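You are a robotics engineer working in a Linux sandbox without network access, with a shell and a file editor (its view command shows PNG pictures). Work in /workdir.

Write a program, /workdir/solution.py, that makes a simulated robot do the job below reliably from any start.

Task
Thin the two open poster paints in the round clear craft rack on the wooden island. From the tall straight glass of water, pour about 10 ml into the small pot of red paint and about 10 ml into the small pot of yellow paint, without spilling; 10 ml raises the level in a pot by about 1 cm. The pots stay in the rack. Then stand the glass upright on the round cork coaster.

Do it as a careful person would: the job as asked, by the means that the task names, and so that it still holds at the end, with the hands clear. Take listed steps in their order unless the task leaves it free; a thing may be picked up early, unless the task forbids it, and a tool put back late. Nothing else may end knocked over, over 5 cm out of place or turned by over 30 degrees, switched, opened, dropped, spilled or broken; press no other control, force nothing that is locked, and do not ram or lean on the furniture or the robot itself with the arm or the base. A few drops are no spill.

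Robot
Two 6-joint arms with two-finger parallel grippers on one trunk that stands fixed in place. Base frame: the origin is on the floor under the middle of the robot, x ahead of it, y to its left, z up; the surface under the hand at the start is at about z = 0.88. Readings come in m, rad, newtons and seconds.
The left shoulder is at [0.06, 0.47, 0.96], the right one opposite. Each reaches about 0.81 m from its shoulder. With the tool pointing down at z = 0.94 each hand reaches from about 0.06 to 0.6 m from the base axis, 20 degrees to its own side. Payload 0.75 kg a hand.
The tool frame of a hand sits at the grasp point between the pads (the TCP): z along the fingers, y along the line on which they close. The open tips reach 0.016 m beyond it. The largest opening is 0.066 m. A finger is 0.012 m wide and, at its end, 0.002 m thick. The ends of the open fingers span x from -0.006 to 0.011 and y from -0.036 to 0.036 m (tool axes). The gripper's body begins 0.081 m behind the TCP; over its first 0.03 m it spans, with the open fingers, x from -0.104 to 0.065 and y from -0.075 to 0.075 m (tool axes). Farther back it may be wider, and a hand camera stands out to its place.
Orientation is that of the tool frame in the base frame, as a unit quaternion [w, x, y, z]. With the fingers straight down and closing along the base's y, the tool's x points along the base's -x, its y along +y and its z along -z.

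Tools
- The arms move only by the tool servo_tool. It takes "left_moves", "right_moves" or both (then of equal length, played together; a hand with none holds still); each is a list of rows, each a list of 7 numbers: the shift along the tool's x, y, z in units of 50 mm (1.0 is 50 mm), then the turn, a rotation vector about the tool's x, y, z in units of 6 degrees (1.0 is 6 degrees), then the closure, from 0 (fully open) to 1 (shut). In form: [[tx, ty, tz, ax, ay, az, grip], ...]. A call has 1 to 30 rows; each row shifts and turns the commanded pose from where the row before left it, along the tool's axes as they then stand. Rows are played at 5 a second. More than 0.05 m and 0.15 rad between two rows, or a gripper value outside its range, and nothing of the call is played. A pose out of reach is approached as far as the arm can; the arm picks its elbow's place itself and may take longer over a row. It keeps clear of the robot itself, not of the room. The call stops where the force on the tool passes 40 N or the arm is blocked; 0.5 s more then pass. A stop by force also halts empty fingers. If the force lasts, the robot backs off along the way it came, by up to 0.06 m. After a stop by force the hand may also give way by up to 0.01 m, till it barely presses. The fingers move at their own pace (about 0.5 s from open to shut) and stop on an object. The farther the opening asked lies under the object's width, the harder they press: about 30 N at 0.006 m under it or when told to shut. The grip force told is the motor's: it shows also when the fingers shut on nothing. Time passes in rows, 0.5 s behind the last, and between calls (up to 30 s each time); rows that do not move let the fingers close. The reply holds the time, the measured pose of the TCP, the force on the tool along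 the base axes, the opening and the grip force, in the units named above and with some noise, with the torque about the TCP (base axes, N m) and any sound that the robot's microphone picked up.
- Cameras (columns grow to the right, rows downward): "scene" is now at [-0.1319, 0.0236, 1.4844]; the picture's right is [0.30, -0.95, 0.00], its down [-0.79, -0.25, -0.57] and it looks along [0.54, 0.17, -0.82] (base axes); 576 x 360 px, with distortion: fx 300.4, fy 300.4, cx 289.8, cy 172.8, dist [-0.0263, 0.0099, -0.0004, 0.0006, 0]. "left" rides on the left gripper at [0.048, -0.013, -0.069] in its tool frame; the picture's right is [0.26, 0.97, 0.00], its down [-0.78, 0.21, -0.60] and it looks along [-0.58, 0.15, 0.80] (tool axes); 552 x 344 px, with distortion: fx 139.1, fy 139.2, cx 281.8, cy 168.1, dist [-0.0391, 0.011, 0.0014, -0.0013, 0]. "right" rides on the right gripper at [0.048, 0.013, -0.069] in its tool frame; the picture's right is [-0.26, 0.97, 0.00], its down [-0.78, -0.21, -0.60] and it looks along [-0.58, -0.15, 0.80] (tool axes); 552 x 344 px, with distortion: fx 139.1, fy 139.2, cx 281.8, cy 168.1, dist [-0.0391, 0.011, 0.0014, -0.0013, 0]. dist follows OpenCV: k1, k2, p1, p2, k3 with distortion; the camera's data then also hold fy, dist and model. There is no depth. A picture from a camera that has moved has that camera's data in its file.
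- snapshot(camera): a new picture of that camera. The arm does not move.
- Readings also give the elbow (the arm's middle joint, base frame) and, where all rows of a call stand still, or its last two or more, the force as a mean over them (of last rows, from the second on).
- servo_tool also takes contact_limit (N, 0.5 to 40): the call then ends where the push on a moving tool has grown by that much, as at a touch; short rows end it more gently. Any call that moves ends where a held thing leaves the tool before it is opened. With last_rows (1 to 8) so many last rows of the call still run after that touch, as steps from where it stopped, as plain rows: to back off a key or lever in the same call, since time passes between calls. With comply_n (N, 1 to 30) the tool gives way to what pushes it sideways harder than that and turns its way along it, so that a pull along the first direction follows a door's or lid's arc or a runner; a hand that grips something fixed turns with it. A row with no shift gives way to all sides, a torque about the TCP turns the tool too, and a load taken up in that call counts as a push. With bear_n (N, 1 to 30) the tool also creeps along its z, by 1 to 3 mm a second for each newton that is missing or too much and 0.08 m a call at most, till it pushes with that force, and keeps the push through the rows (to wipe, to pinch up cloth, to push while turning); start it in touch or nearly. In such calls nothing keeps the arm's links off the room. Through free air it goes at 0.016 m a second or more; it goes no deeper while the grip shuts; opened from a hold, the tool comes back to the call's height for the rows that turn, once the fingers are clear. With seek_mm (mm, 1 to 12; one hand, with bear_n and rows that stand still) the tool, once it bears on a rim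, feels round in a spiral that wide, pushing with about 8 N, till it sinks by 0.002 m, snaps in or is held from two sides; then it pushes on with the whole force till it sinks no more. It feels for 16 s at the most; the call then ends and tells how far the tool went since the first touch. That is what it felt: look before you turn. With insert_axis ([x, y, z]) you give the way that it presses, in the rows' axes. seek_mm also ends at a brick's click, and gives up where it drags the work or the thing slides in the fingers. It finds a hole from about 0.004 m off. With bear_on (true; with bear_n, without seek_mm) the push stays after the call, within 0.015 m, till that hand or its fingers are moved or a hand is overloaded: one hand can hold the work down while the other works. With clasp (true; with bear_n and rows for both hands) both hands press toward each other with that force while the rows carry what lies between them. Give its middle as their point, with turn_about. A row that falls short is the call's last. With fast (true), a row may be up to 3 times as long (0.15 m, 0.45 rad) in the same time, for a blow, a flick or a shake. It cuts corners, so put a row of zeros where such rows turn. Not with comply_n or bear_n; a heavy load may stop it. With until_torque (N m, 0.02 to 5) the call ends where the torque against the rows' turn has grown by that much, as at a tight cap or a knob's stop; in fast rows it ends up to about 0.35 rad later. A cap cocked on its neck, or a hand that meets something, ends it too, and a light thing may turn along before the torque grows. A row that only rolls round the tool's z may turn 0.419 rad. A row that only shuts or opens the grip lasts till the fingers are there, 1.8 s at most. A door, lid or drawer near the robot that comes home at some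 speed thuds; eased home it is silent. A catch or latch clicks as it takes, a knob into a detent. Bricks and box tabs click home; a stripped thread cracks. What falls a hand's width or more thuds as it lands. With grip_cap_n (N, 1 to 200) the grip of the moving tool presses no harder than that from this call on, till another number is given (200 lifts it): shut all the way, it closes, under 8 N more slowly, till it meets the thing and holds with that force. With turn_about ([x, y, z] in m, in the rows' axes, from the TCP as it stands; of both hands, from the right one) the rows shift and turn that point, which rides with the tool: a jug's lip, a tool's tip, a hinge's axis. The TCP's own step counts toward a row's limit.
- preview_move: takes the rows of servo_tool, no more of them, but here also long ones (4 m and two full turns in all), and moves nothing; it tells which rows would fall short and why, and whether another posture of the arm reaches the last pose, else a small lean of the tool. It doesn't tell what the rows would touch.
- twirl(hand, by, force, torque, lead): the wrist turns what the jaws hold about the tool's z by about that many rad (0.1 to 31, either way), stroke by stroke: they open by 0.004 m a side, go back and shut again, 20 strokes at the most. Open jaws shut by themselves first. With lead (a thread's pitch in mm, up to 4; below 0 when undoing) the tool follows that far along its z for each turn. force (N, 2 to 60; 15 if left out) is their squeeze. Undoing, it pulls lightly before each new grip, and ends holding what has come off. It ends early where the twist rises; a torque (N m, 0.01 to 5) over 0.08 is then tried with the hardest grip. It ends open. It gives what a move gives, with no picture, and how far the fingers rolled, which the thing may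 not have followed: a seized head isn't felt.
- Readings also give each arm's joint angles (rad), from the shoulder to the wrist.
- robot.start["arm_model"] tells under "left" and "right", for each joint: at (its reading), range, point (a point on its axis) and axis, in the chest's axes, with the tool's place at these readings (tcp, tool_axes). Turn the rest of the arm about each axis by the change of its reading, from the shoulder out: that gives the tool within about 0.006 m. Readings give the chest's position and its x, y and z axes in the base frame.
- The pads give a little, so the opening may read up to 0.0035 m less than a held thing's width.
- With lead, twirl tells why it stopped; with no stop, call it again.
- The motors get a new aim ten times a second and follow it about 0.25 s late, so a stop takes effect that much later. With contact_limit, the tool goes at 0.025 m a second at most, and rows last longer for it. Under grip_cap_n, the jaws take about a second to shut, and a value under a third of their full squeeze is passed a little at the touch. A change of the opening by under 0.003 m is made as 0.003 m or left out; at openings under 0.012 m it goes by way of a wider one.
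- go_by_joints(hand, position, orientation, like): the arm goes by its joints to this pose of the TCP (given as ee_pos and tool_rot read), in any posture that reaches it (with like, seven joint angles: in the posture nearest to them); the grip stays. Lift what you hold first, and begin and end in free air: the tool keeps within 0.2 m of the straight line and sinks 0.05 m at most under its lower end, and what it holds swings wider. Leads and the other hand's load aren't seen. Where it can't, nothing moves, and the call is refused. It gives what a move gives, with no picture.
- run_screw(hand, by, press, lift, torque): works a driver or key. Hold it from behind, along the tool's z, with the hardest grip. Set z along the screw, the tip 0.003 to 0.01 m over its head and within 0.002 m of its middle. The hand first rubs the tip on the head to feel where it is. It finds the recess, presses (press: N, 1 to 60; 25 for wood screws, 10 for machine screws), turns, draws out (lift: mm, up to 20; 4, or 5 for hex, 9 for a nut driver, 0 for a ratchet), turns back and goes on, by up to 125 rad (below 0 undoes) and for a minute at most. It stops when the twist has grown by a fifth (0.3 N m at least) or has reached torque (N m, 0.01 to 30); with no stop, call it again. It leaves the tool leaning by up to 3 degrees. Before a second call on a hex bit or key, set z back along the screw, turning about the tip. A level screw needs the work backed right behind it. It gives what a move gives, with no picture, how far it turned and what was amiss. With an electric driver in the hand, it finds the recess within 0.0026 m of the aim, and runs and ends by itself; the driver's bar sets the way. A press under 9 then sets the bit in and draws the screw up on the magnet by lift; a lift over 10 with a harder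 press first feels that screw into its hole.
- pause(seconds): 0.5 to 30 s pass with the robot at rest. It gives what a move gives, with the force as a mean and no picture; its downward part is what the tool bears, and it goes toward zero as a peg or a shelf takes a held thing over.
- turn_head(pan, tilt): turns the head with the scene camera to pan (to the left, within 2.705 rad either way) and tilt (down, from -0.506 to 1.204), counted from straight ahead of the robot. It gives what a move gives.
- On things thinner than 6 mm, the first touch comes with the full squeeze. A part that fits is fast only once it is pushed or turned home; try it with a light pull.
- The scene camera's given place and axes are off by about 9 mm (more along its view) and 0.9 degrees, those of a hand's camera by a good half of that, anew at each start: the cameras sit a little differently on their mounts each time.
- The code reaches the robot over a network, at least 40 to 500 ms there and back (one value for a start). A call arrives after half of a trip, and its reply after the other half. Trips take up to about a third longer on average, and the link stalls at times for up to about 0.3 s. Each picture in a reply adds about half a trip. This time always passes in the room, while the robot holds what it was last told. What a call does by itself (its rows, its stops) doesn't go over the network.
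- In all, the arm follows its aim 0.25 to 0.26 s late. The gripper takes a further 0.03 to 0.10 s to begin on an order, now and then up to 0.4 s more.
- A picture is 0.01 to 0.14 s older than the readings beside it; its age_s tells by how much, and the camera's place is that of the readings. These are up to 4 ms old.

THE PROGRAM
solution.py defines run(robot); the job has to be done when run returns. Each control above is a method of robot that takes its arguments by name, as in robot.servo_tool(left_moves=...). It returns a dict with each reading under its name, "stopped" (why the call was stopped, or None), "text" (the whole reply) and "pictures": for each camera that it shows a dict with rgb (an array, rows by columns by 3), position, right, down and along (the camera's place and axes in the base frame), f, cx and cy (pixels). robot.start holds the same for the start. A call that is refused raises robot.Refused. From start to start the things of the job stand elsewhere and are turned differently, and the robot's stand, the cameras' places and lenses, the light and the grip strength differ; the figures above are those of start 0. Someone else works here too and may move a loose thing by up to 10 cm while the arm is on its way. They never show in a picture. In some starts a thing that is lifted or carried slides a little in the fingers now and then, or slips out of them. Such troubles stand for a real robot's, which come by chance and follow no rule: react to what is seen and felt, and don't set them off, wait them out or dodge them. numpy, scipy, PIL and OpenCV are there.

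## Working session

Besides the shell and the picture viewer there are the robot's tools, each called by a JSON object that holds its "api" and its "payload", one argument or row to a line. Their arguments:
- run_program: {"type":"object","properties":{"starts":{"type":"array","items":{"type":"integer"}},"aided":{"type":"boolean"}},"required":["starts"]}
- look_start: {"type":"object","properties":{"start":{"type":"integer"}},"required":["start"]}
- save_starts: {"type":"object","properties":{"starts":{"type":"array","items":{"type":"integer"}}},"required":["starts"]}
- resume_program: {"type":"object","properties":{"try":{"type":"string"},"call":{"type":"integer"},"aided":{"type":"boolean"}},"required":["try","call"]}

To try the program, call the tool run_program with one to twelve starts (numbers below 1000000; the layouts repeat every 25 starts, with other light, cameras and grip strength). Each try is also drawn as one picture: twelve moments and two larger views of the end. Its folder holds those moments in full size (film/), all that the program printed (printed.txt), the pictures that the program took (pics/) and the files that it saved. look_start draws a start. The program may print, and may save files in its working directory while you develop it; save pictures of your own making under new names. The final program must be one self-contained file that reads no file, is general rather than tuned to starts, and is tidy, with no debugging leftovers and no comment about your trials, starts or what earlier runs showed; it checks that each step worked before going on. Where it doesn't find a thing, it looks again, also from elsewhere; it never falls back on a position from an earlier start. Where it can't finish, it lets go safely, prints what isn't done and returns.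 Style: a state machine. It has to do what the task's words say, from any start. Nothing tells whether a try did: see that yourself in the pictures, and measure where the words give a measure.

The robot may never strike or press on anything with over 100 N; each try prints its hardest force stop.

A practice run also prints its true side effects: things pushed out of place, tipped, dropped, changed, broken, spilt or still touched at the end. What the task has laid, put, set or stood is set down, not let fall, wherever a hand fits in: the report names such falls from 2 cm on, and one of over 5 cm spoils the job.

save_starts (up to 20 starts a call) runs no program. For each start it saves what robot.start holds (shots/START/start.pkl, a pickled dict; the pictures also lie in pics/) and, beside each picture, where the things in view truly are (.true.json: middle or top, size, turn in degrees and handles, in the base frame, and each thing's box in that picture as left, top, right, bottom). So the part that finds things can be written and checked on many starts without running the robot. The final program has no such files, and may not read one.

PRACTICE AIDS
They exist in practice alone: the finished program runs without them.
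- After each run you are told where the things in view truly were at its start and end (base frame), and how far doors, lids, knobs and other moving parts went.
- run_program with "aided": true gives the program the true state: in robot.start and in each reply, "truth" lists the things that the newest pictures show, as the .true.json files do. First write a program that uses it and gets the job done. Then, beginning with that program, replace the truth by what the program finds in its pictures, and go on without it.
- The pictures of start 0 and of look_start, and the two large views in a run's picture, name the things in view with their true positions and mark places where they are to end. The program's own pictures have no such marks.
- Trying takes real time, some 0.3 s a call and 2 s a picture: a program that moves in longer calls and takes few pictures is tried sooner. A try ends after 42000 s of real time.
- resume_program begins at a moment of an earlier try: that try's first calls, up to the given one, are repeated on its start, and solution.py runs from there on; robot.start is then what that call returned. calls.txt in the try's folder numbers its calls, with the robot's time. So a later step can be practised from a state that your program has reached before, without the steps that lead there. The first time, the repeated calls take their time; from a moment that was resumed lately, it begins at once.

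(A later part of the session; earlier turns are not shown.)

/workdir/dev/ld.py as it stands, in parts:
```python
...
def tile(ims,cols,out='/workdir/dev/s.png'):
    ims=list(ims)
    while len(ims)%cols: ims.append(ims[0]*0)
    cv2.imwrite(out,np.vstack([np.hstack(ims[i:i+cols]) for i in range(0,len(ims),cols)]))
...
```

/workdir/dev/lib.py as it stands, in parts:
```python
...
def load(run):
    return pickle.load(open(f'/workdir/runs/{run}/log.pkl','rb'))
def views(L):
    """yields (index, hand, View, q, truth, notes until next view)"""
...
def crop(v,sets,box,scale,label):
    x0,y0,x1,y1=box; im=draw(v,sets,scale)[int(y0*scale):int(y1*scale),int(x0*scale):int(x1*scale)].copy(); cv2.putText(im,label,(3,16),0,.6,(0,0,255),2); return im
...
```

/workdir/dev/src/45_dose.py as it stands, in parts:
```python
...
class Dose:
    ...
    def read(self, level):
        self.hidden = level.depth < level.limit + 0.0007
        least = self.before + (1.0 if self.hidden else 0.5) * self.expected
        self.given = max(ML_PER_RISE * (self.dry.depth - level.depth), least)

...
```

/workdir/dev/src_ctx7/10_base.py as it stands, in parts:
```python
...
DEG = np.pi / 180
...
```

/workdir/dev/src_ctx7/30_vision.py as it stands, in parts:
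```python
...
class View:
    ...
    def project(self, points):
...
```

```bash
cd /workdir; cat dev/src/10_base.py dev/src/20_kin.py dev/src/50_arm.py
```

```text
"""Thins the red and the yellow poster paint from the glass of water, then stands the glass on its coaster.

The glass is held just under its rim with the hand's camera above it. That camera then sees
the rim, the pot's mouth and the level in the pot in one picture, and the pour is steered by it.
Lengths are in metres and angles in radians unless a name or a comment says otherwise.
"""
from collections import namedtuple

import cv2
import numpy as np
from scipy.ndimage import map_coordinates
from scipy.optimize import least_squares
from scipy.spatial.transform import Rotation

DEG = np.pi / 180
UP = np.array([0.0, 0.0, 1.0])

# Sizes of the things of the job.
TABLE = 0.88
GLASS_RADIUS, GLASS_HEIGHT, RIM_RADIUS = 0.031, 0.15, 0.030
WATER_RADIUS, WATER_FOOT = 0.027, 0.145
COASTER_RADIUS, COASTER_TOP = 0.05, TABLE + 0.006
POT_RADIUS, POT_SHOULDER, POT_NECK, POT_MOUTH, POT_BORE = 0.0205, 0.0043, 0.0138, 0.0153, 0.018
POT_TOP = TABLE + 0.064
LID_TOP, LOOSE_LID_TOP, TALL_THINGS_TOP = TABLE + 0.077, TABLE + 0.014, TABLE + 0.32
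TRUNK_FRONT, TRUNK_TOP = 0.15, TABLE + 0.015

# The rack, in its own axes with the origin on its pivot: a low front with the pots, a tall back.
RACK_RADIUS, RACK_FRONT_TOP, RACK_DIVIDER = 0.138, TABLE + 0.06, -0.038
RACK_WALL_TOP, RACK_CONTENTS_TOP = TABLE + 0.125, TABLE + 0.2
RACK_YELLOW = np.array([-0.077, -0.080, 0.0])
RACK_LIDS = np.array([[-0.101, -0.037, 0.0], [-0.108, 0.010, 0.0], [-0.060, -0.020, 0.0]])


class Trouble(Exception):
    """A step did not work."""


# ---------------------------------------------------------------- geometry

def norm(v):
    return np.linalg.norm(v, axis=-1)


def unit(v):
    v = np.asarray(v, float)
    return v / np.maximum(norm(v), 1e-12)[..., None]


def across(v, axis):
    """The part of v at right angles to a unit axis."""
    return v - (v * axis).sum(-1, keepdims=True) * axis


def angle_between(a, b):
    return np.arccos(np.clip((a * b).sum(-1), -1, 1))


def turn(vector):
    return Rotation.from_rotvec(vector).as_matrix()


def turn_vector(matrix):
    return Rotation.from_matrix(matrix).as_rotvec()


def turn_onto(a, b):
    """The smallest turn that takes unit vector a to unit vector b."""
    return turn(unit(np.cross(a, b)) * angle_between(a, b))


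def about(axis, angle):
    """Turns about a coordinate axis (0, 1 or 2), for any array of angles."""
    angle = np.asarray(angle, float)
    i, j = (axis + 1) % 3, (axis + 2) % 3
    m = np.zeros(angle.shape + (3, 3))
    m[..., axis, axis] = 1
    m[..., i, i] = m[..., j, j] = np.cos(angle)
    m[..., j, i] = np.sin(angle)
    m[..., i, j] = -np.sin(angle)
    return m


def heading(angle):
    return about(2, angle)[..., 0]


def at_height(point, z):
    return np.array([point[0], point[1], z])


def grid(*axes):
    """All combinations of the values on the axes, one a row."""
    return np.stack(np.meshgrid(*axes, indexing="ij"), -1).reshape(-1, len(axes))


def circle(centre, axis, radius, count):
    """Points on a circle, and the tangents there."""
    e1 = unit(np.cross(axis, [0.1, 1.0, 0.2]))
    e2 = np.cross(axis, e1)
    t = np.linspace(0, 2 * np.pi, count, endpoint=False)[:, None]
    return centre + radius * (np.cos(t) * e1 + np.sin(t) * e2), np.cos(t) * e2 - np.sin(t) * e1


# ---------------------------------------------------------------- kinematics

SIDE = {"right": 1.0, "left": -1.0}
JOINT_LOW = np.array([-3.05, -1.81, 0.035, -3.05, -1.83, -3.05])
JOINT_HIGH = np.array([3.05, 1.22, 3.10, 3.05, 2.19, 3.05])
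UPPER_ARM, ELBOW_BEND, FOREARM, HAND = 0.3058, 0.1958, 0.3, 0.1997
SPARE_REACH = 0.038  # A straighter elbow makes the joints' friction read as a large force.
MOST_OUTREACH = 0.685
PARKED = np.array([0.0, -0.2, 1.15, 0.0, 1.9, 0.0])


def shoulder(hand):
    return np.array([0.06, -0.47 * SIDE[hand], 0.96])


def forward(hand, q):
    """Place and axes of the tool, and places of the wrist and the elbow, for joint angles q."""
    side = SIDE[hand]
    q1, q2, q3, q4, q5, q6 = np.moveaxis(np.asarray(q, float), -1, 0)
    base = about(2, side * q1)
    elbow = shoulder(hand) + UPPER_ARM * (base @ about(1, q2 + ELBOW_BEND))[..., 2]
    forearm = base @ about(1, q2 + q3)
    wrist = elbow + FOREARM * forearm[..., 2]
    axes = forearm @ about(2, side * q4) @ about(1, q5) @ about(2, side * q6)
    return wrist + HAND * axes[..., 2], axes, wrist, elbow


def inverse(hand, place, axes, flip):
    """Joint angles for a tool pose with the wrist bent to the side `flip`, and the reach left over."""
    side = SIDE[hand]
    v = place - HAND * axes[..., 2] - shoulder(hand)
    reach = norm(v)
    bend = np.arccos(np.clip((reach ** 2 - UPPER_ARM ** 2 - FOREARM ** 2) / (2 * UPPER_ARM * FOREARM), -1, 1))
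    swing = np.arctan2(v[..., 1], v[..., 0])
    lead = np.arctan2(FOREARM * np.sin(bend), UPPER_ARM + FOREARM * np.cos(bend))
    q2 = np.arctan2(norm(v[..., :2]), v[..., 2]) - lead - ELBOW_BEND
    q3 = bend + ELBOW_BEND
    m = np.swapaxes(about(2, swing) @ about(1, q2 + q3), -1, -2) @ axes
    q4 = np.arctan2(flip * m[..., 1, 2], flip * m[..., 0, 2])
    q5 = flip * np.arccos(np.clip(m[..., 2, 2], -1, 1))
    q6 = np.arctan2(flip * m[..., 2, 1], -flip * m[..., 2, 0])
    return np.stack([side * swing, q2, q3, side * q4, q5, side * q6], -1), UPPER_ARM + FOREARM - reach


def outreach(q):
    """How far out from the shoulder the elbow and the tool are, which is what loads the shoulder."""
    q2, q3, q4, q5 = np.moveaxis(q, -1, 0)[1:5]
    elbow = UPPER_ARM * np.sin(q2 + ELBOW_BEND)
    hand = np.sin(q2 + q3) * np.cos(q5) + np.cos(q2 + q3) * np.sin(q5) * np.cos(q4)
    return elbow, elbow + FOREARM * np.sin(q2 + q3) + HAND * hand


def handy(q, spare):
    """Whether a posture leaves room for corrections: off the joint stops, the wrist bent, the elbow not straight."""
    inside = ((q > JOINT_LOW + 0.15) & (q < JOINT_HIGH - 0.15)).all(-1)
    return inside & (np.abs(q[..., 4]) > 0.28) & (spare > SPARE_REACH) & (outreach(q)[1] < MOST_OUTREACH)


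def drawn_in(hand, place, axes):
    """A tool place, moved level towards the shoulder as far as it takes to keep the elbow bent."""
    v = place - HAND * axes[..., 2] - shoulder(hand)
    allowed = np.sqrt(np.maximum((UPPER_ARM + FOREARM - SPARE_REACH - 0.001) ** 2 - v[..., 2] ** 2, 0))
    return place - unit(across(v, UP)) * np.maximum(norm(v[..., :2]) - allowed, 0)[..., None]


def side_grip_axes(azimuth, pitch):
    """Tool axes with the fingers towards an azimuth, pitched down, and the camera above them."""
    return about(2, azimuth) @ about(1, np.pi / 2 + pitch) @ about(2, np.pi)


# ---------------------------------------------------------------- moving an arm

TOUCH_FORCE = 6.5  # Newtons upward: more than the joints' friction alone makes of the reading.


class Arm:
    """One arm with its camera.

    The joints are soft and stick: each stays anywhere in a band round its aim and is dragged
    along by the band's edge. Aims are set off by these bands, and the readings correct them.
    """

    def __init__(self, robot, hand):
        self.robot, self.hand = robot, hand
        self.grip, self.drift = 0.0, np.zeros(6)
        self.read(robot.start)
        self.aim = self.q
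        seen = View(robot.start["pictures"][hand])
        self.mount = View(seen.picture, (seen.place - self.place) @ self.axes, seen.axes @ self.axes)
        self.fingers, self.calibrated = None, False

    def read(self, reply):
        self.time = reply["t"]
        self.q = np.delete(np.array(reply[self.hand + "_joint angles"], float), 2)
        self.place, self.axes = forward(self.hand, self.q)[:2]
        self.gap = reply[self.hand + "_finger_gap"]
        self.borne = reply[self.hand + "_ft_force"][2] > TOUCH_FORCE

    def band(self, q):
        """Middle and half width of each joint's band. The shoulder's grow with its load."""
        elbow, tool = outreach(q)
        middle, half = np.zeros(q.shape) + self.drift, np.zeros(q.shape) + [0.0035, 0.007, 0.0065, 0.004, 0.004, 0.005]
        middle[..., 1] += 0.04 * elbow + (0.022 + 0.018 * self.grip) * tool - 0.009
        half[..., 1] += 0.017 * elbow + (0.014 + 0.005 * self.grip) * tool
        return middle, half

    def solve(self, place, axes):
        """The posture for a tool pose that is nearest to the present one."""
        postures = [inverse(self.hand, place, axes, flip)[0] for flip in (1, -1)]
        postures = [self.q + (q - self.q + np.pi) % (2 * np.pi) - np.pi for q in postures]
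        return min(postures, key=lambda q: np.abs(q - self.q).sum())

    def play(self, aims):
        """Sends up to 30 aims as rows of the servo tool."""
        before = self.q
        places, axes = forward(self.hand, np.vstack([self.aim, aims]))[:2]
        shifts = np.einsum("nji,nj->ni", axes[:-1], np.diff(places, axis=0))
        turns = turn_vector(np.swapaxes(axes[:-1], 1, 2) @ axes[1:])
        rows = np.column_stack([shifts / 0.05, turns / (6 * DEG), np.full(len(aims), self.grip)])
        reply = self.robot.servo_tool(**{self.hand + "_moves": rows.tolist()})
        self.read(reply)
        self.aim = self.solve(places[-1], axes[-1])
        note("play", self.hand, len(aims), self.q, (self.q - self.aim) * 1e3, self.gap, reply["stopped"])
        if reply["stopped"]:
            self.aim, self.drift = self.q, np.zeros(6)
            raise Trouble(f"the {self.hand} arm was stopped: {reply['stopped']}")
        middle, half = self.band(self.q)
        place, axes = forward(self.hand, self.aim + middle)[:2]
        if "out of reach" in reply["text"] or norm(self.place - place) > 0.06 or norm(turn_vector(self.axes.T @ axes)) > 0.2:
            self.aim = self.q - middle
            raise Trouble(f"the {self.hand} arm fell short of its aim")
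        if not self.borne:
            off, moved = self.q - self.aim - middle, np.sign(self.q - before) * (np.abs(self.q - before) > 0.0025)
            self.drift = np.clip(self.drift + np.where(moved, off + moved * half, off - np.clip(off, -half, half)), -0.06, 0.06)

    def follow(self, posture_at, pace):
        """Moves along a path given as a function of 0..1, starting and ending gently. Pace 1 is a brisk move.

        Joints that are to move first take up their play.
        """
        q = posture_at(np.linspace(0, 1, 21))
        if ((q[-1] < JOINT_LOW + 0.03) | (q[-1] > JOINT_HIGH - 0.03)).any():
            raise Trouble(f"the {self.hand} arm would run into a joint's stop")
        places, axes = forward(self.hand, q)[:2]
        need = max(norm(np.diff(places, axis=0)).max() / 0.03, np.abs(np.diff(q, axis=0)).max() / 0.13,
                   norm(turn_vector(np.swapaxes(axes[:-1], 1, 2) @ axes[1:])).max() / 0.11) * 20 * 1.5 / pace
        pieces = int(need // 27) + 1
        s = np.linspace(0, 1, max(3, int(np.ceil(need / pieces))) + 1)[1:]
        for piece in range(pieces):
            path = posture_at((piece + s * s * (3 - 2 * s)) / pieces)
            (middle, half), way = self.band(path), path[-1] - self.q
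            aims = np.where(np.abs(way) > 0.002, path - middle + np.sign(way) * half,
                            path - self.q + self.aim - middle + self.band(self.q)[0])
            first = min(int(norm(np.diff(forward(self.hand, np.stack([self.aim, aims[0]]))[0], axis=0))[0] / 0.03), 3)
            self.play(np.vstack([np.linspace(self.aim, aims[0], first + 2)[1:-1], aims]))

    def travel(self, route, pace=1.0):
        """Goes through postures on straight lines in joint space."""
        for goal in route:
            start = self.q
            self.follow(lambda s: start + np.outer(s, goal - start), pace)
            if np.abs(self.q - goal).max() > 0.4:
                raise Trouble(f"the {self.hand} wrist took another posture than planned")

    def glide(self, place, axes, pace=0.3):
        """Moves the tool to a pose on a straight line."""
        start, start_axes, rotation = self.place, self.axes, turn_vector(self.axes.T @ axes)
        self.follow(lambda shares: np.array([self.solve(start + s * (place - start), start_axes @ turn(s * rotation))
                                             for s in shares]), pace)

    def settle(self, place, axes, tries=3, pace=0.3):
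        """Glides to a pose and corrects what the joints leave over."""
        for _ in range(tries):
            if norm(self.place - place) < 0.0015 and norm(turn_vector(self.axes.T @ axes)) < 0.015:
                break
            self.glide(place, axes, pace)

    def roll(self, angles):
        """Turns the last joint alone through angles, one for each row, counted from where it is."""
        self.play(self.aim + np.outer(angles, [0, 0, 0, 0, 0, SIDE[self.hand]]))

    def relax(self):
        """Sets the aims to the middle of their bands, so that the joints do not creep."""
        self.play(np.r_[(self.q - self.band(self.q)[0])[:5], self.aim[5]][None])

    def set_grip(self, closure):
        self.grip = closure
        self.play(np.tile(self.aim, (4, 1)))

    def in_tool(self, view):
        return View(view.picture, self.mount.place, self.mount.axes)

    def look(self):
        """A new picture of the hand's camera. The first one, with open fingers, corrects the camera's mount."""
        picture = self.robot.snapshot(camera=self.hand)["pictures"][self.hand]
        if not self.calibrated:
            self.mount, self.calibrated = fit_mount(View(picture, self.mount.place, self.mount.axes)), True
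            self.fingers = finger_mask(self.mount)
            note("mount", self.hand, self.mount.place * 1e3)
        return View(picture, self.place + self.axes @ self.mount.place, self.mount.axes @ self.axes.T, self.fingers)
```

```bash
cd /workdir; cat dev/src/32_close.py; cat dev/seqs.py dev/sq.py dev/hook.py
```

```text
# ---------------------------------------------------------------- measuring with a hand's camera

def camera_place(hand):
    """About where a hand's camera sits in the tool's frame."""
    return np.array([0.048, 0.013 * SIDE[hand], -0.069])


def finger_edges():
    """Points on those edges of the open fingers that the camera sees, and their tangents, in the tool's frame."""
    root, tip, tip_top, tip_out, back = np.array([[-22.65, 38.8, -45], [-0.95, 33, 16.75], [8.65, 33, 16.75],
                                                  [8.65, 35.85, 16.75], [16.3, 50.75, -20]]) * 1e-3
    points, tangents = [], []
    for side in (1, -1):
        for a, b, shares in ((root, tip, np.linspace(0, 0.96, 24)), (tip, tip_top, np.linspace(0.3, 0.7, 6)),
                             (tip_out, back, np.linspace(0.1, 1, 12))):
            points.append((a + shares[:, None] * (b - a)) * [1, side, 1])
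            tangents.append(np.tile(side * unit(b - a) * [1, side, 1], (len(shares), 1)))
    return np.vstack(points), np.vstack(tangents)


def fit_mount(view):
    """Corrects a view that is given in the tool's frame until the open fingers lie where the picture shows them."""
    bright = smooth(view.rgb.max(2), 0.7)
    light = np.log(bright + 20)
    points, tangents = finger_edges()
    shifts = grid(*[np.arange(-0.0144, 0.0145, 0.0012)] * 3)
    uv, n = view.normals(points[::2] - shifts[:, None], tangents[::2])
    contrast = np.clip(sample(light, uv + 2.5 * n) - sample(light, uv - 2.5 * n), -0.6, 0.6).mean(1)
    error = np.r_[shifts[contrast.argmax()] * 1e3, 0, 0, 0]

    def corrected(e):
        return view.moved(e[:3] * 1e-3, e[3:] * 1e-2)

    for width in (5, 3, 2):
        uv, n = corrected(error).normals(points, tangents)
        seen, strength = edges_along(bright, uv, n, width)
        error = least_squares(lambda e: np.r_[((corrected(e).project(points) - seen) * n).sum(1) * (strength > 12) / 0.3,
                                              e[:3] / 5, e[3:] / 0.6], error, loss="soft_l1").x
    return corrected(error)


def finger_mask(view):
    """The pixels that the fingers cover, for a view given in the tool's frame."""
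    mask = np.zeros(view.rgb.shape[:2], np.uint8)
    outline = np.array([[-40, 43, -60], [-23, 35, -45], [-1, 29.5, 17], [9, 29.5, 17], [10, 36, 17], [26, 58, -45]])
    for side in (1, -1):
        uv = view.project(outline * [1e-3, side * 1e-3, 1e-3])
        corners = [[side * 2000, uv[-1, 1]], [side * 2000, 2000], [uv[0, 0], 2000]]
        cv2.fillPoly(mask, [np.vstack([uv, corners]).astype(np.int32)], 1)
    return mask.astype(np.float32)


def edges_along(image, uv, normals, width, either_way=False):
    """Where the picture rises (or changes) most steeply along each normal, within a width in pixels, and by how much."""
    offsets = np.linspace(-width, width, 21)
    places, step = uv[:, None] + offsets[:, None] * normals[:, None], 0.75 * normals[:, None]
    rise = sample(image, places + step) - sample(image, places - step)
    offset, strength = peaks(np.abs(rise) if either_way else rise, offsets)
    return uv + offset[:, None] * normals, strength


class Edges:
    """Which way the edges and lines of a picture run, whether they are light or dark."""

    def __init__(self, view):
        gy, gx = np.gradient(np.log(smooth(view.rgb, 0.7) + 25), axis=(0, 1))
        energy = (gx * gx + gy * gy).mean(2) + 0.025 ** 2
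        self.view, self.blurred = view, {}
        self.field = np.dstack([(gx * gx - gy * gy).mean(2) / energy, (2 * gx * gy).mean(2) / energy])

    def agreement(self, points, tangents, blur):
        """From -1 to 1: how well the picture's edges run along curves, at each of their points."""
        if blur not in self.blurred:
            self.blurred[blur] = smooth(self.field, blur)
        uv, n = self.view.normals(points, tangents)
        a, b = np.moveaxis(sample(self.blurred[blur], uv), -1, 0)
        return a * (n[..., 0] ** 2 - n[..., 1] ** 2) + 2 * b * n[..., 0] * n[..., 1]


def glass_outline(eye, rims, axes, count):
    """Points and tangents of glasses seen from `eye`: 2 * count on the rim, count on the sides, count on the water's foot."""
    rims, axes = rims[:, None], axes[:, None]
    towards = across(eye - rims, axes)
    e1, e2 = unit(towards), np.cross(axes, unit(towards))
    t = np.linspace(0, 2 * np.pi, 2 * count, endpoint=False)[:, None]
    rim, along = rims + RIM_RADIUS * (np.cos(t) * e1 + np.sin(t) * e2), np.cos(t) * e2 - np.sin(t) * e1
    rim += 0.0008 * np.tile([1, -1], count)[:, None] * unit(np.cross(along, rim - eye))
    graze = np.minimum(RIM_RADIUS / norm(towards), 0.99)[..., None]
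    outward = graze * e1 + np.repeat([1, -1], count // 2)[:, None] * np.sqrt(1 - graze ** 2) * e2
    sides = rims + RIM_RADIUS * outward - np.tile(0.008 + 0.125 * np.linspace(0, 1, count // 2) ** 1.5, 2)[:, None] * axes
    t = np.linspace(-1.3, 1.3, count)[:, None]
    foot = rims - WATER_FOOT * axes + WATER_RADIUS * (np.cos(t) * e1 + np.sin(t) * e2)
    return (np.concatenate([rim, sides, foot], 1),
            np.concatenate([along, np.broadcast_to(axes, sides.shape), np.cos(t) * e2 - np.sin(t) * e1], 1))


def fit_glass(view, pose, reach, steps, spread, foot_share):
    """The middle of the glass's rim, its axis, and how well the picture agrees with that outline.

    `pose` turns rows of numbers into rims and axes. The numbers are searched within `reach`
    in `steps` and then refined; `spread` tells how far from zero each is expected to lie.
    """
    edges, rng = Edges(view), np.random.default_rng(0)

    def agreement(rims, axes, blur, count):
        """A rim seen edge-on is a mere line, and to a camera that looks into the glass its sides do not show."""
        agree, sight = edges.agreement(*glass_outline(view.place, rims, axes, count), blur), view.place - rims
        rim = agree[:, :2 * count].mean(1) * np.clip((unit(sight) * axes).sum(1) / 0.14, 0, 1)
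        share = 0.35 * np.clip(2 * norm(across(sight, axes)) / GLASS_RADIUS - 2.2, 0, 1)
        sides, foot = agree[:, 2 * count:3 * count].mean(1), agree[:, 3 * count:].mean(1)
        return (1 - foot_share) * ((1 - share) * rim + share * sides) + foot_share * foot

    def best(trials, blur, count, keep):
        parts = np.array_split(trials, len(trials) // 3000 + 1)
        scores = np.concatenate([agreement(*pose(part), blur, count) for part in parts])
        return trials[np.argsort(0.01 * ((trials / spread) ** 2).sum(1) - scores)[:keep]]

    trials = best(grid(*[np.arange(-(r // s), r // s + 1) * s for r, s in zip(reach, steps)]), 2.5, 14, 40)
    for k, (blur, keep) in enumerate(((2.0, 30), (1.5, 20), (1.2, 15), (1.2, 10), (1.2, 10), (1.2, 10))):
        trials = np.repeat(trials, 400 // len(trials), 0)
        trials = best(trials + 0.5 * 0.7 ** k * np.array(steps) * rng.normal(size=trials.shape), blur, 32, keep)
    rims, axes = pose(np.median(trials, 0)[None])
    return rims[0], axes[0], agreement(rims, axes, 1.2, 32)[0]


def fit_standing_glass(view, rim, axis, reach, lean=6.5 * DEG):
    ahead = unit(across(rim - view.place, UP))
    frame, step = np.array([ahead, np.cross(UP, ahead), UP]), 0.025 * norm(rim - view.place)
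    within = (reach, reach, min(reach, 0.02), lean, lean)
    return fit_glass(view, lambda x: (rim + x[:, :3] @ frame, unit(axis + x[:, 3:] @ frame[:2])),
                     within, (1.6 * step, step, step, 3 * DEG, 3 * DEG), within, foot_share=0.2)


def fit_held_glass(view, rim, axis, share=1.0):
    """For a view in the tool's frame. Between the pads the glass can slide two ways and swing about their line."""
    def pose(x):
        axes = unit(about(1, x[:, 2]) @ axis + np.outer(x[:, 3], [0, 1, 0]))
        shifts = np.column_stack([np.zeros(len(x)), x[:, 4], x[:, 1]])
        return across(rim, axis) + (rim @ axis + x[:, :1]) * axes + shifts, axes

    return fit_glass(view, pose, share * np.array([0.024, 0.012, 48 * DEG, 0, 0]), (0.0015, 0.002, 2 * DEG, 1.5 * DEG, 0.001),
                     (0.015, 0.005, 30 * DEG, 2 * DEG, 0.0015), foot_share=0.0)


def glass_mask(view, rim, axis):
    """The pixels that a glass covers."""
    ends = np.vstack([circle(rim - depth * axis, axis, GLASS_RADIUS + 0.001, 24)[0] for depth in (0, GLASS_HEIGHT)])
    mask = np.zeros(view.rgb.shape[:2], np.uint8)
    cv2.fillConvexPoly(mask, cv2.convexHull(np.round(view.project(ends)).astype(np.int32)), 1)
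    return mask.astype(np.float32)


def find_coaster_below(view, centre, reach):
    """The middle of the coaster from close by, and a score.

    It is found by the cork's speckles, which stand out against the wood's streaks, and then placed by its edge.
    """
    colours = np.log(smooth(view.rgb, 0.6) + 20)
    gy, gx = np.gradient(smooth(np.log(view.rgb.sum(2) + 40.0), 0.6))
    xx, xy, yy = (smooth(product, 1.4) for product in (gx * gx, gx * gy, gy * gy))
    speckle = 0.5 * np.log(np.maximum(xx + yy - np.hypot(xx - yy, 2 * xy), 1e-8))
    brown = (np.abs(paleness(view, centre) - 0.3) < 0.55).astype(np.float32)
    edges, (edge, tangents) = Edges(view), circle(np.zeros(3), UP, COASTER_RADIUS, 36)
    arcs = ring(COASTER_RADIUS, 96).reshape(16, 6, 3)

    def corkness(spots):
        middle, inner, on, outer = (spots[:, None] + share * edge for share in (0.65, 0.88, 1.0, 1.2))
        step = np.minimum(view.read(speckle, middle), view.read(speckle, inner)) - view.read(speckle, outer)
        fits = view.read(brown, inner) * (np.tanh(step / 0.7) + 0.5 * edges.agreement(on, tangents, 1.2))
        seen = view.shows(inner) & view.shows(outer)
        return (fits * seen).sum(1) / (seen.sum(1) + 12)

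    def contrast(spots):
        inner, outer = (view.read(colours, spots[:, None, None] + share * arcs).mean(2) for share in (0.968, 1.032))
        return np.tanh(norm(inner - outer) / 0.25).sum(1)

    spot, score = best_spot(corkness, centre, reach, 0.005)
    arcs = arcs[(view.shows(spot + 0.84 * arcs) & view.shows(spot + 1.16 * arcs)).all(1)]
    return (best_spot(contrast, spot, 0.018, 0.002)[0] if len(arcs) > 2 else spot), score


def pot_outline(eye, mouth, axis):
    """A pot as seen from `eye`: 46 points on its outline, 26 on the far and 10 on the near edge of its mouth, tangents, weights."""
    height = (eye - mouth) @ axis
    towards = across(eye - mouth, axis)
    distance = norm(towards)

    def radial(angles):
        return np.outer(np.cos(angles), towards / distance) + np.outer(np.sin(angles), np.cross(axis, towards) / distance)

    angles = np.linspace(0.9, 2 * np.pi - 0.9, 36)
    bulge, slope = POT_RADIUS - POT_NECK, np.full(len(angles), 0.5)
    for _ in range(6):
        radius, drop = POT_NECK + bulge * np.cos(slope), POT_SHOULDER * (1 - np.sin(slope))
        slope = np.arctan2(POT_SHOULDER * np.maximum(radius - distance * np.cos(angles), 0), bulge * (height + drop))
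    shoulder_points = radius[:, None] * radial(angles) - np.outer(drop, axis)
    shoulder_normals = unit(POT_SHOULDER * np.cos(slope)[:, None] * radial(angles) + np.outer(bulge * np.sin(slope), axis))
    sides = radial(np.repeat([1, -1], 5) * np.arccos(min(POT_RADIUS / distance, 1)))
    side_points = POT_RADIUS * sides - np.outer(np.tile(np.linspace(POT_SHOULDER, 0.03, 5), 2), axis)
    edge = radial(np.linspace(1.0, 2 * np.pi + 1.0, 36, endpoint=False))
    points = mouth + np.vstack([shoulder_points, side_points, POT_MOUTH * edge])
    tangents = np.vstack([np.cross(np.vstack([shoulder_normals, sides]), points[:46] - eye), np.cross(edge, axis)])
    return points, unit(tangents), np.r_[slope > 0.02, np.ones(46)]


def fit_pot(view, colour, mouth, up, reach=0.0):
    """Middle of a pot's mouth, the pot's axis, and the share of its outline that was seen."""
    paint = smooth(paintness(view.rgb, colour), 0.6)
    light = np.log(smooth(view.rgb[..., 0], 0.6) + 15)
    outer, near = slice(0, 46), slice(72, None)

    def outline(middle, axis):
        points, tangents, weight = pot_outline(view.place, middle, axis)
        uv, n = view.normals(points, tangents)
        return points, uv, n * np.sign(((uv - view.project(middle)) * n).sum(1, keepdims=True)), weight

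    for half in (reach, reach / 5) if reach else ():
        points, _, n, weight = outline(mouth, up)
        shifts = grid(*[np.linspace(-half, half, 23)] * 2, np.linspace(-1, 1, 9) * min(half, 0.014))
        trials = points[outer] + shifts[:, None]
        uv = view.project(trials)
        contrast = (sample(paint, uv - 2.5 * n[outer]) - sample(paint, uv + 2.5 * n[outer])) * view.shows(trials)
        mouth = mouth + shifts[(contrast @ weight[outer]).argmax()]

    def pose(x):
        return mouth + x[:3] * 1e-3, unit(up + np.r_[x[3:] * 1e-2, 0])

    def misses(x):
        return ((view.project(pot_outline(view.place, *pose(x))[0]) - seen) * n).sum(1)

    x = np.zeros(5)
    for width in (4, 2.5, 2):
        points, uv, n, weight = outline(*pose(x))
        seen, strength = edges_along(light, uv, n, width)
        seen[outer], strength[outer] = edges_along(-paint, uv[outer], n[outer], width)
        seen[near], strength[near] = edges_along(3 * light, uv[near], n[near], width + 1, either_way=True)
        weight = weight * (strength > 0.11) * view.shows(points, width)
        x = least_squares(lambda x: np.r_[misses(x) * weight / 0.4, x[2] / 6, x[3:] / 3], x, loss="soft_l1").x
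    return (*pose(x), (weight * (np.abs(misses(x)) < 1)).mean())


Level = namedtuple("Level", "depth limit shade")
Level.__doc__ = "How far under a pot's mouth the liquid lies, the least depth that can be seen, and how light the wall is."


def read_wall(view, mouth, up, dry=None):
    """The level in a pot, which is where the dark band of its far wall ends. None if that wall is hidden.

    A nearly full pot shows no band: the shade along its liquid's edge is lighter than the `dry` pot's wall.
    """
    sight = mouth - view.place
    ahead, angles = unit(across(sight, up)), np.linspace(-0.5, 0.5, 21)[:, None]
    limit = (POT_BORE - POT_MOUTH) * -(sight @ up) / (sight @ ahead + POT_MOUTH)
    depths = np.arange(limit - 0.0005, 0.017, 0.0001)
    wall = mouth + POT_BORE * (np.cos(angles) * ahead + np.sin(angles) * np.cross(up, ahead))
    wall = wall[:, None] - depths[:, None] * up
    wall = wall[view.shows(wall[:, len(depths) // 3])]
    if len(wall) < 7:
        return None
    light = np.percentile(view.read(smooth(np.log(view.rgb.sum(2) + 40.0), 0.4), wall), 40, axis=0)
    shade = np.minimum.accumulate(light)
    end = np.argmax(light - shade > 0.12)
    sharp = light[end:end + 13].max() - shade[end] > 0.5
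    banded = dry is None or shade[end] < dry.shade + 0.28 or sharp or depths[end] < limit + 0.002
    return Level(max(depths[end], limit) if banded else limit, limit, shade[end])


__name__="lib"; exec(open("/workdir/dev/gtest.py").read())
def profile(view, mouth, up, span=0.5, pc=40):
    sight = mouth - view.place
    ahead, angles = unit(across(sight, up)), np.linspace(-span, span, 25)[:, None]
    limit = (POT_BORE - POT_MOUTH) * -(sight @ up) / (sight @ ahead + POT_MOUTH)
    depths = np.arange(0, 0.022, 0.0001)
    wall = mouth + POT_BORE * (np.cos(angles) * ahead + np.sin(angles) * np.cross(up, ahead))
    wall = wall[:, None] - depths[:, None] * up
    wall = wall[view.shows(wall[:, 50])]
    return limit*1e3, view.read(smooth(view.rgb,0.4), wall).astype(np.float16)
S=[]
for r in sorted(sum((glob.glob('/workdir/runs/%s*/log.pkl'%p) for p in sys.argv[1:]),[])):
    run=r.split('/')[-2]; L=load(run); F={f['i']:f for f in wet(run) if f['kind']=='gauge'}; pend=None; hd=None; seq=None; lastplay=None; up=UP
    for i,e in enumerate(L,1):
        if e[0]=='note':
            n=e[1]
            if n[0]=='hold' and (hd is None or seq is None or slid(hd,holdof(n))): hd=holdof(n)
            if n[0]=='STATE' and n[1]=='aim': seq=None
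            if n[0]=='play': lastplay=n
        if e[0]=='servo_tool' and seq is not None and lastplay:
            rows=np.array(list(e[1].values())[0]); h=lastplay[1]; c=np.cumsum(rows[:,5])*6*DEG
            if np.abs(rows[:,:5]).max()<1e-6 and np.abs(c).max()>4*DEG and abs(c[-1])<3*DEG:
                q=lastplay[3].copy(); lag=lastplay[4][5]*1e-3; k=np.abs(c).argmax(); q[5]+=-lag+SIDE[h]*c[k]
                pend=(tilt_of(seq['hold'],forward(h,q)[1],seq['up'])/DEG, len(rows))
        if i in F:
            f=F[i]; lim,P=profile(f['v'],f['m'],f['ax'])
            if seq is None: seq=dict(run=run,colour=f['colour'],hold=hd,up=f['ax'],steps=[(None,lim,P,i)]); S.append(seq)
            elif pend: seq['steps'].append((pend[0],lim,P,i)); pend=None
            seq['hold']=hd
for s in S: del s['hold']
pickle.dump(S,open('/workdir/dev/seqs.pkl','wb'))
import pickle,numpy as np
S=pickle.load(open('/workdir/dev/seqs.pkl','rb')); D=np.arange(0,22,0.1)
def knee(lim,P,pc=30,th=0.12):
    l=np.percentile(np.log(P.astype(float).sum(2)+40),pc,axis=0); k0=int((lim-0.5)*10); l=l[k0:175]; fl=np.minimum.accumulate(l); r=l-fl>th
    if not r.any(): return None,l.min(),0
    k=r.argmax(); return D[k0+k],fl[k],l[k:k+13].max()-fl[k]
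if __name__=='__main__':
  for s in S:
    d0=knee(*s['steps'][0][1:3]); o=''
    for p,lim,P,i in s['steps'][1:]:
        d=knee(lim,P); o+=' %.1f>%s/%d/%d'%(p,'%.1f'%d[0] if d[0] else '-',(d[1]-d0[1])*10+.5,d[2]*10)
    print(s['run'][1:3]+s['run'][9:],s['colour'][0],'L%.1f'%lim,'%.1f'%d0[0],o)


# ---- dev hook
import pickle, time, traceback
np.set_printoptions(precision=3, suppress=True, linewidth=220)
_LOG = []; _T0 = time.time(); _now = [0]
def note(*a):
    a = [round(float(x), 3) if isinstance(x, (float, np.floating)) else x for x in a]
    _LOG.append(("note", a))
    with open("say.txt", "a") as f: print("%6.1f %4.0f #%d" % (_now[0], time.time() - _T0, len(_LOG)), *a, file=f)
class _Proxy:
    def __init__(s, r): s._r = r; s.start = r.start; s.Refused = r.Refused; _LOG.append(("start", r.start))
    def __getattr__(s, n):
        def call(**k):
            rep = getattr(s._r, n)(**k); _now[0] = rep.get("t", _now[0]); _LOG.append((n, k, rep)); return rep
        return call
_look = Arm.look
def _look2(self):
    v = _look(self); _LOG.append(("view", self.hand, v.place, v.axes, self.q.copy())); return v
Arm.look = _look2
def run(robot):
    try: Job(_Proxy(robot)).run()
    except Exception:
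        note(traceback.format_exc()); print(traceback.format_exc()[-400:])
    pickle.dump([e if e[0] != "note" else ("note", [x if not isinstance(x, tuple) else tuple(x) for x in e[1]]) for e in _LOG], open("log.pkl", "wb"))
```

```bash
cd /workdir/dev; python sq.py; cat gtest.py | head -60; cat lib.py | head -40; ls ../runs | tail -12; cat src/30_vision.py | sed -n 1,75p
```

```text
2124 r L3.6 9.8  76.9>8.0/0/4 77.8>7.0/0/7 78.2>4.7/2/6 78.9>3.4/7/3 79.5>-/9/0
221 r L2.9 10.3  73.5>10.2/0/7 73.9>10.2/1/7 75.4>9.5/0/5 77.0>6.5/0/5 77.0>4.5/0/4 77.6>6.3/6/3
221 y L2.4 11.1  73.9>11.1/0/4 74.8>11.0/0/4 76.2>10.0/0/3 77.4>9.2/0/5 78.5>6.0/1/6 77.9>4.3/3/7 78.6>2.9/6/4
2212 r L2.7 8.4  73.4>7.9/0/4 73.8>7.5/0/3 76.0>4.8/0/3 75.2>5.0/3/4 76.4>3.3/8/2 76.9>-/14/0
2212 y L2.5 12.1  72.7>12.1/0/3 73.4>12.6/0/3 75.2>10.6/0/3 75.4>7.8/1/2 75.9>7.8/1/2 77.1>6.8/4/3
2224 r L2.6 10.8  73.3>10.6/0/8 74.1>10.9/0/10 75.9>10.1/0/5 77.3>8.8/0/4 77.9>7.1/0/5 79.2>5.8/5/3
2224 y L3.0 10.1  72.4>10.2/0/6 73.7>10.0/0/6 75.3>10.1/0/7 76.8>10.1/0/6 77.8>9.2/0/4 78.9>8.4/0/4 80.5>6.5/-1/4 81.5>3.0/4/1 81.6>-/6/0
224 r L2.9 11.2  74.0>11.0/1/8 74.1>11.0/0/8 76.1>10.0/1/5 77.4>9.0/1/5 78.5>9.3/0/3 79.9>5.0/1/4 79.7>5.0/5/2
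224 y L3.1 11.7  73.1>11.4/0/3 73.6>11.7/1/3 75.5>11.6/0/3 76.4>12.0/1/2 78.4>9.9/0/3 79.2>9.3/1/2 80.5>5.1/0/2 79.6>5.6/2/2 80.6>4.8/12/1
227 r L2.5 10.5  73.5>10.5/0/7 74.5>9.5/0/5 75.1>7.6/1/4 75.9>5.4/5/4
227 y L2.8 11.8  72.4>11.7/0/2 76.1>12.1/0/2 75.3>10.1/0/2 76.4>10.0/1/2 77.4>9.5/0/3 78.1>7.5/1/5 79.6>-/6/0
228 r L2.7 9.9  72.7>9.8/0/6 73.8>9.9/0/6 75.2>9.9/0/5 76.9>8.1/0/3 77.8>5.2/2/3 77.6>5.4/7/3 77.8>5.2/8/3
228 y L2.7 11.8  73.1>12.0/0/2 73.7>11.9/0/3 75.1>11.0/0/3 76.2>10.8/1/1 77.5>8.4/0/2 78.5>5.5/0/2 78.5>5.7/4/4
2312 y L2.6 12.1  76.1>10.8/0/2 76.2>9.8/0/3 77.0>7.5/-1/3 77.7>6.6/-1/3
exec(open('/workdir/dev/wframes.py').read().split("if __name__")[0])
import glob,os
def frames(runs):
    out=[]
    for run in runs:
        for f in wet(run):
            f['run']=run; out.append(f)
    return out
def strip(v,m,ax,n=100):
    """unrolled far wall: rows depth 0..16 mm, columns angle"""
    ahead=unit(across(m-v.place,ax)); a=np.linspace(-0.9,0.9,n)[:,None]; d=np.linspace(0,0.018,n)
    X=(m+POT_BORE*(np.cos(a)*ahead-np.sin(a)*np.cross(ax,ahead)))[None]-d[:,None,None]*ax; uv=v.project(X).astype(np.float32)
    im=cv2.remap(v.rgb,uv[...,0],uv[...,1],cv2.INTER_CUBIC)[...,::-1].copy(); im[~v.shows(X)]//=3; return im
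def cell(f,d,n=130,label=None):
    im=topview(f['v'],f['m'],f['ax'],n)[0]; s=strip(f['v'],f['m'],f['ax'],n)
    if d is not None: y=int(d/0.018*n); cv2.line(s,(0,y),(14,y),(0,255,0),1); cv2.line(s,(n-14,y),(n,y),(0,255,0),1)
    cv2.putText(im,label or '%d %s'%(f['i'],'%.1f'%(d*1e3) if d is not None else '-'),(2,12),0,.45,(255,255,255),1); return np.vstack([im,s])
if __name__=='__main__':
    F=[f for f in frames(sys.argv[1].split(',')) if f['colour']==sys.argv[2] and f['kind']=='gauge']; print(len(F))
    F=[F[int(k)] for k in np.linspace(0,len(F)-1,min(len(F),int(sys.argv[3])))]
    tile([cell(f,liquid_depth(f['v'],f['m'],f['ax'])) for f in F],12)
exec(open('/workdir/dev/ld.py').read())
def load(run):
    return pickle.load(open(f'/workdir/runs/{run}/log.pkl','rb'))
def views(L):
    """yields (index, hand, View, q, truth, notes until next view)"""
    out=[]
    for i,e in enumerate(L):
        if e[0]=='view':
            j=i-1
            while L[j][0]!='snapshot': j-=1
            rep=L[j][2]; notes=[]
            for f in L[i+1:]:
                if f[0]=='note': notes.append(f[1])
                else: break
            out.append((i+1,e[1],View(rep['pictures'][e[1]],e[2],e[3]),e[4],rep.get('truth',[]),notes))
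    return out
def holdof(n):
    a=np.array(n[2])*DEG; return Hold(np.array(n[1])*1e-3,unit(a))
def crop(v,sets,box,scale,label):
    x0,y0,x1,y1=box; im=draw(v,sets,scale)[int(y0*scale):int(y1*scale),int(x0*scale):int(x1*scale)].copy(); cv2.putText(im,label,(3,16),0,.6,(0,0,255),2); return im
COL=[(0,0,220),(0,150,0),(220,0,0),(0,150,220),(180,0,180),(150,150,0),(0,0,0),(120,120,120),(0,80,140),(255,120,120),(90,200,90),(200,100,255)]
def plot(series,title='',W=520,H=380):
    """series: (x,y,colour index,marker)"""
    im=np.full((H,W,3),255,np.uint8); series=[s for s in series if len(s[0])]
    X=np.concatenate([s[0] for s in series]); Y=np.concatenate([s[1] for s in series]); x0,x1,y0,y1=X.min(),X.max()+1e-9,Y.min(),Y.max()+1e-9
    fx=lambda x:int(45+(x-x0)/(x1-x0)*(W-60)); fy=lambda y:int(H-25-(y-y0)/(y1-y0)*(H-50))
    def ticks(a,b):
        st=10**np.floor(np.log10((b-a)/4)); st*=[m for m in (1,2,5,10) if (b-a)/(st*m)<=9][0]; return np.arange(np.ceil(a/st)*st,b,st)
    for t in ticks(x0,x1): cv2.line(im,(fx(t),20),(fx(t),H-20),(225,)*3); cv2.putText(im,'%g'%round(t,4),(fx(t)-12,H-5),0,.4,(0,0,0))
    for t in ticks(y0,y1): cv2.line(im,(40,fy(t)),(W,fy(t)),(225,)*3); cv2.putText(im,'%g'%round(t,4),(2,fy(t)+4),0,.4,(0,0,0))
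    for x,y,c,m in series:
        P=[(fx(a),fy(b)) for a,b in zip(x,y)]
        if m=='-': cv2.polylines(im,[np.array(P)],False,COL[c%12],1,cv2.LINE_AA)
        else:
            for p in P: cv2.drawMarker(im,p,COL[c%12],{'^':cv2.MARKER_TRIANGLE_UP,'v':cv2.MARKER_TILTED_CROSS,'+':cv2.MARKER_CROSS}[m],7)
    cv2.putText(im,title,(50,14),0,.5,(0,0,0)); return im
019_start2
019_start24
019_start7
020_start24
021_start24
022_start1
022_start12
022_start24
022_start4
022_start7
022_start8
023_start12
# ---------------------------------------------------------------- cameras

def sample(image, uv):
    """Values of a picture at fractional pixel places."""
    if image.ndim == 3:
        return np.stack([sample(image[..., c], uv) for c in range(image.shape[2])], -1)
    return map_coordinates(image, [uv[..., 1], uv[..., 0]], order=1, mode="nearest")


def smooth(image, sigma):
    return cv2.GaussianBlur(image.astype(np.float32), (0, 0), sigma)


def peaks(profiles, offsets):
    """Place and height of the highest point of each profile, finer than the samples."""
    i = np.clip(profiles.argmax(1), 1, len(offsets) - 2)
    a, b, c = (profiles[np.arange(len(profiles)), i + k] for k in (-1, 0, 1))
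    fraction = np.clip(0.5 * (a - c) / np.minimum(a - 2 * b + c, -1e-9), -1, 1)
    return offsets[i] + (offsets[1] - offsets[0]) * fraction, b


class View:
    """A picture with its camera. The rows of `axes` are the picture's right, down and along."""

    def __init__(self, picture, place=None, axes=None, hidden=None):
        self.picture, self.rgb, self.hidden = picture, picture["rgb"], hidden
        self.place = np.array(picture["position"], float) if place is None else place
        self.axes = np.array([picture[k] for k in ("right", "down", "along")], float) if axes is None else axes

    def moved(self, shift, rotation):
        return View(self.picture, self.place + shift, self.axes @ turn(rotation).T)

    def behind(self, mask):
        return View(self.picture, self.place, self.axes, np.maximum(self.hidden, mask))

    def project(self, points):
        p = self.picture
        d = (points - self.place) @ self.axes.T
        x, y = (np.clip(d[..., i] / np.maximum(d[..., 2], 1e-3), -2.5, 2.5) for i in (0, 1))
        k1, k2, p1, p2 = p["dist"][:4]
        r2 = x * x + y * y
        k = 1 + k1 * r2 + k2 * r2 * r2
        return np.stack([p["cx"] + p["f"] * (x * k + 2 * p1 * x * y + p2 * (r2 + 2 * x * x)),
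                         p["cy"] + p["fy"] * (y * k + p1 * (r2 + 2 * y * y) + 2 * p2 * x * y)], -1)

    def shows(self, points, border=2):
        uv = self.project(points)
        inside = ((uv > border) & (uv < np.array(self.rgb.shape[1::-1]) - 1 - border)).all(-1)
        return inside if self.hidden is None else inside & (sample(self.hidden, uv) < 0.5)

    def read(self, image, points):
        return sample(image, self.project(points))

    def normals(self, points, tangents):
        """Pixel places of points on a curve, and the curve's normals in the picture."""
        uv = self.project(points)
        t = unit(self.project(points + 1e-4 * tangents) - uv)
        return uv, np.stack([t[..., 1], -t[..., 0]], -1)


def best_spot(score, centre, reach, step):
    """The spot on a level plane round `centre` that scores highest, searched coarsely and then finely."""
    for half, spacing in ((reach, step), (step, step / 4)):
        dx, dy = (np.arange(-r, r + spacing / 2, spacing) for r in np.broadcast_to(half, 2))
        spots = centre + grid(dx, dy, [0.0])
        scores = np.concatenate([score(part) for part in np.array_split(spots, len(spots) // 2000 + 1)])
        centre = spots[scores.argmax()]
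    return centre, scores.max()


def ring(radius, count=24):
    return circle(np.zeros(3), UP, radius, count)[0]


# ---------------------------------------------------------------- finding things on the table
```

```bash
cd /workdir/dev; cat ld.py; cat > gw.py <<'E'
exec(open('/workdir/dev/lib.py').read())
def standing(run):
    """views of the standing glass: (state, index, view, rim, axis)"""
    L=load(run); st={}; s=None
    for i,e in enumerate(L,1):
        if e[0]=='note' and e[1][0]=='STATE': s=e[1][1]
        st[i]=s
    out=[]
    for i,h,v,q,t,notes in views(L):
        for n in notes:
            if n[0]=='rim':
                a=np.array(n[2])*DEG; out.append((st[i],i,v,np.array(n[1])*1e-3,np.r_[a,np.sqrt(1-a@a)])); break
    return out
if __name__=='__main__':
    ims=[]
    for run in sys.argv[1:]:
        S=standing(run); print(run,[(s[0][:5],s[1]) for s in S])
        for s in (S[0],S[-1]):
            v,rim,ax=s[2:]; c=v.project(rim-0.11*ax); 
            ims.append(crop(v,[],(c[0]-50,c[1]-45,c[0]+50,c[1]+45),4,'%s %d'%(run[4:],s[1])))
    ims=[cv2.resize(i,(400,360)) for i in ims]
    tile(ims,4)
E
python gw.py 022_start12 022_start1 022_start24 022_start7
```

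```text
import sys,time,pickle,json,glob; sys.path.insert(0,'/workdir/dev')
for _f in sorted(glob.glob('/workdir/dev/src/[1-5]*.py')): exec(open(_f).read())
from layouts import layout
np.set_printoptions(precision=1,suppress=True,linewidth=200)
def loadpic(f):
    d=json.load(open(f.replace('.png','.json'))); d['rgb']=cv2.imread(f)[...,::-1].copy(); return d
def draw(view,sets,scale=2):
    im=cv2.resize(view.rgb[...,::-1],None,fx=scale,fy=scale,interpolation=cv2.INTER_CUBIC)
    for X,c in sets:
        for u in view.project(np.atleast_2d(X)): cv2.circle(im,tuple(((u+0.5)*scale).astype(int)),1,c,-1)
    return im
def tile(ims,cols,out='/workdir/dev/s.png'):
    ims=list(ims)
    while len(ims)%cols: ims.append(ims[0]*0)
    cv2.imwrite(out,np.vstack([np.hstack(ims[i:i+cols]) for i in range(0,len(ims),cols)]))
def note(*a): pass
022_start12 [('take', 33), ('take', 38), ('take', 44), ('take', 48), ('take', 52), ('take', 56), ('take', 62), ('take', 68), ('set_o', 361)]
022_start1 [('take', 55), ('take', 60), ('take', 66), ('take', 72), ('take', 78), ('take', 84), ('take', 90), ('stand', 140), ('take', 174), ('take', 179), ('take', 185), ('take', 191), ('take', 199), ('stand', 379), ('take', 412), ('take', 417), ('take', 423), ('take', 429), ('take', 435), ('stand', 488), ('take', 504), ('take', 509), ('take', 515), ('take', 521), ('take', 527), ('take', 533), ('take', 541), ('stand', 591), ('take', 607), ('take', 612), ('take', 618), ('take', 624), ('take', 630), ('take', 638), ('set_o', 845)]
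022_start24 [('take', 33), ('take', 38), ('take', 44), ('take', 50), ('take', 58), ('stand', 370), ('take', 404), ('take', 409), ('take', 415), ('take', 421), ('take', 427), ('take', 433), ('set_o', 497)]
022_start7 [('take', 43), ('take', 48), ('take', 54), ('take', 60), ('take', 66), ('take', 72), ('take', 80), ('stand', 130), ('take', 164), ('take', 169), ('take', 175), ('take', 181), ('take', 187), ('stand', 329), ('take', 386), ('take', 391), ('take', 397), ('take', 403), ('take', 409), ('take', 415), ('take', 463), ('take', 468), ('take', 474), ('take', 480), ('take', 486), ('take', 492), ('take', 500), ('set_o', 690)]
```

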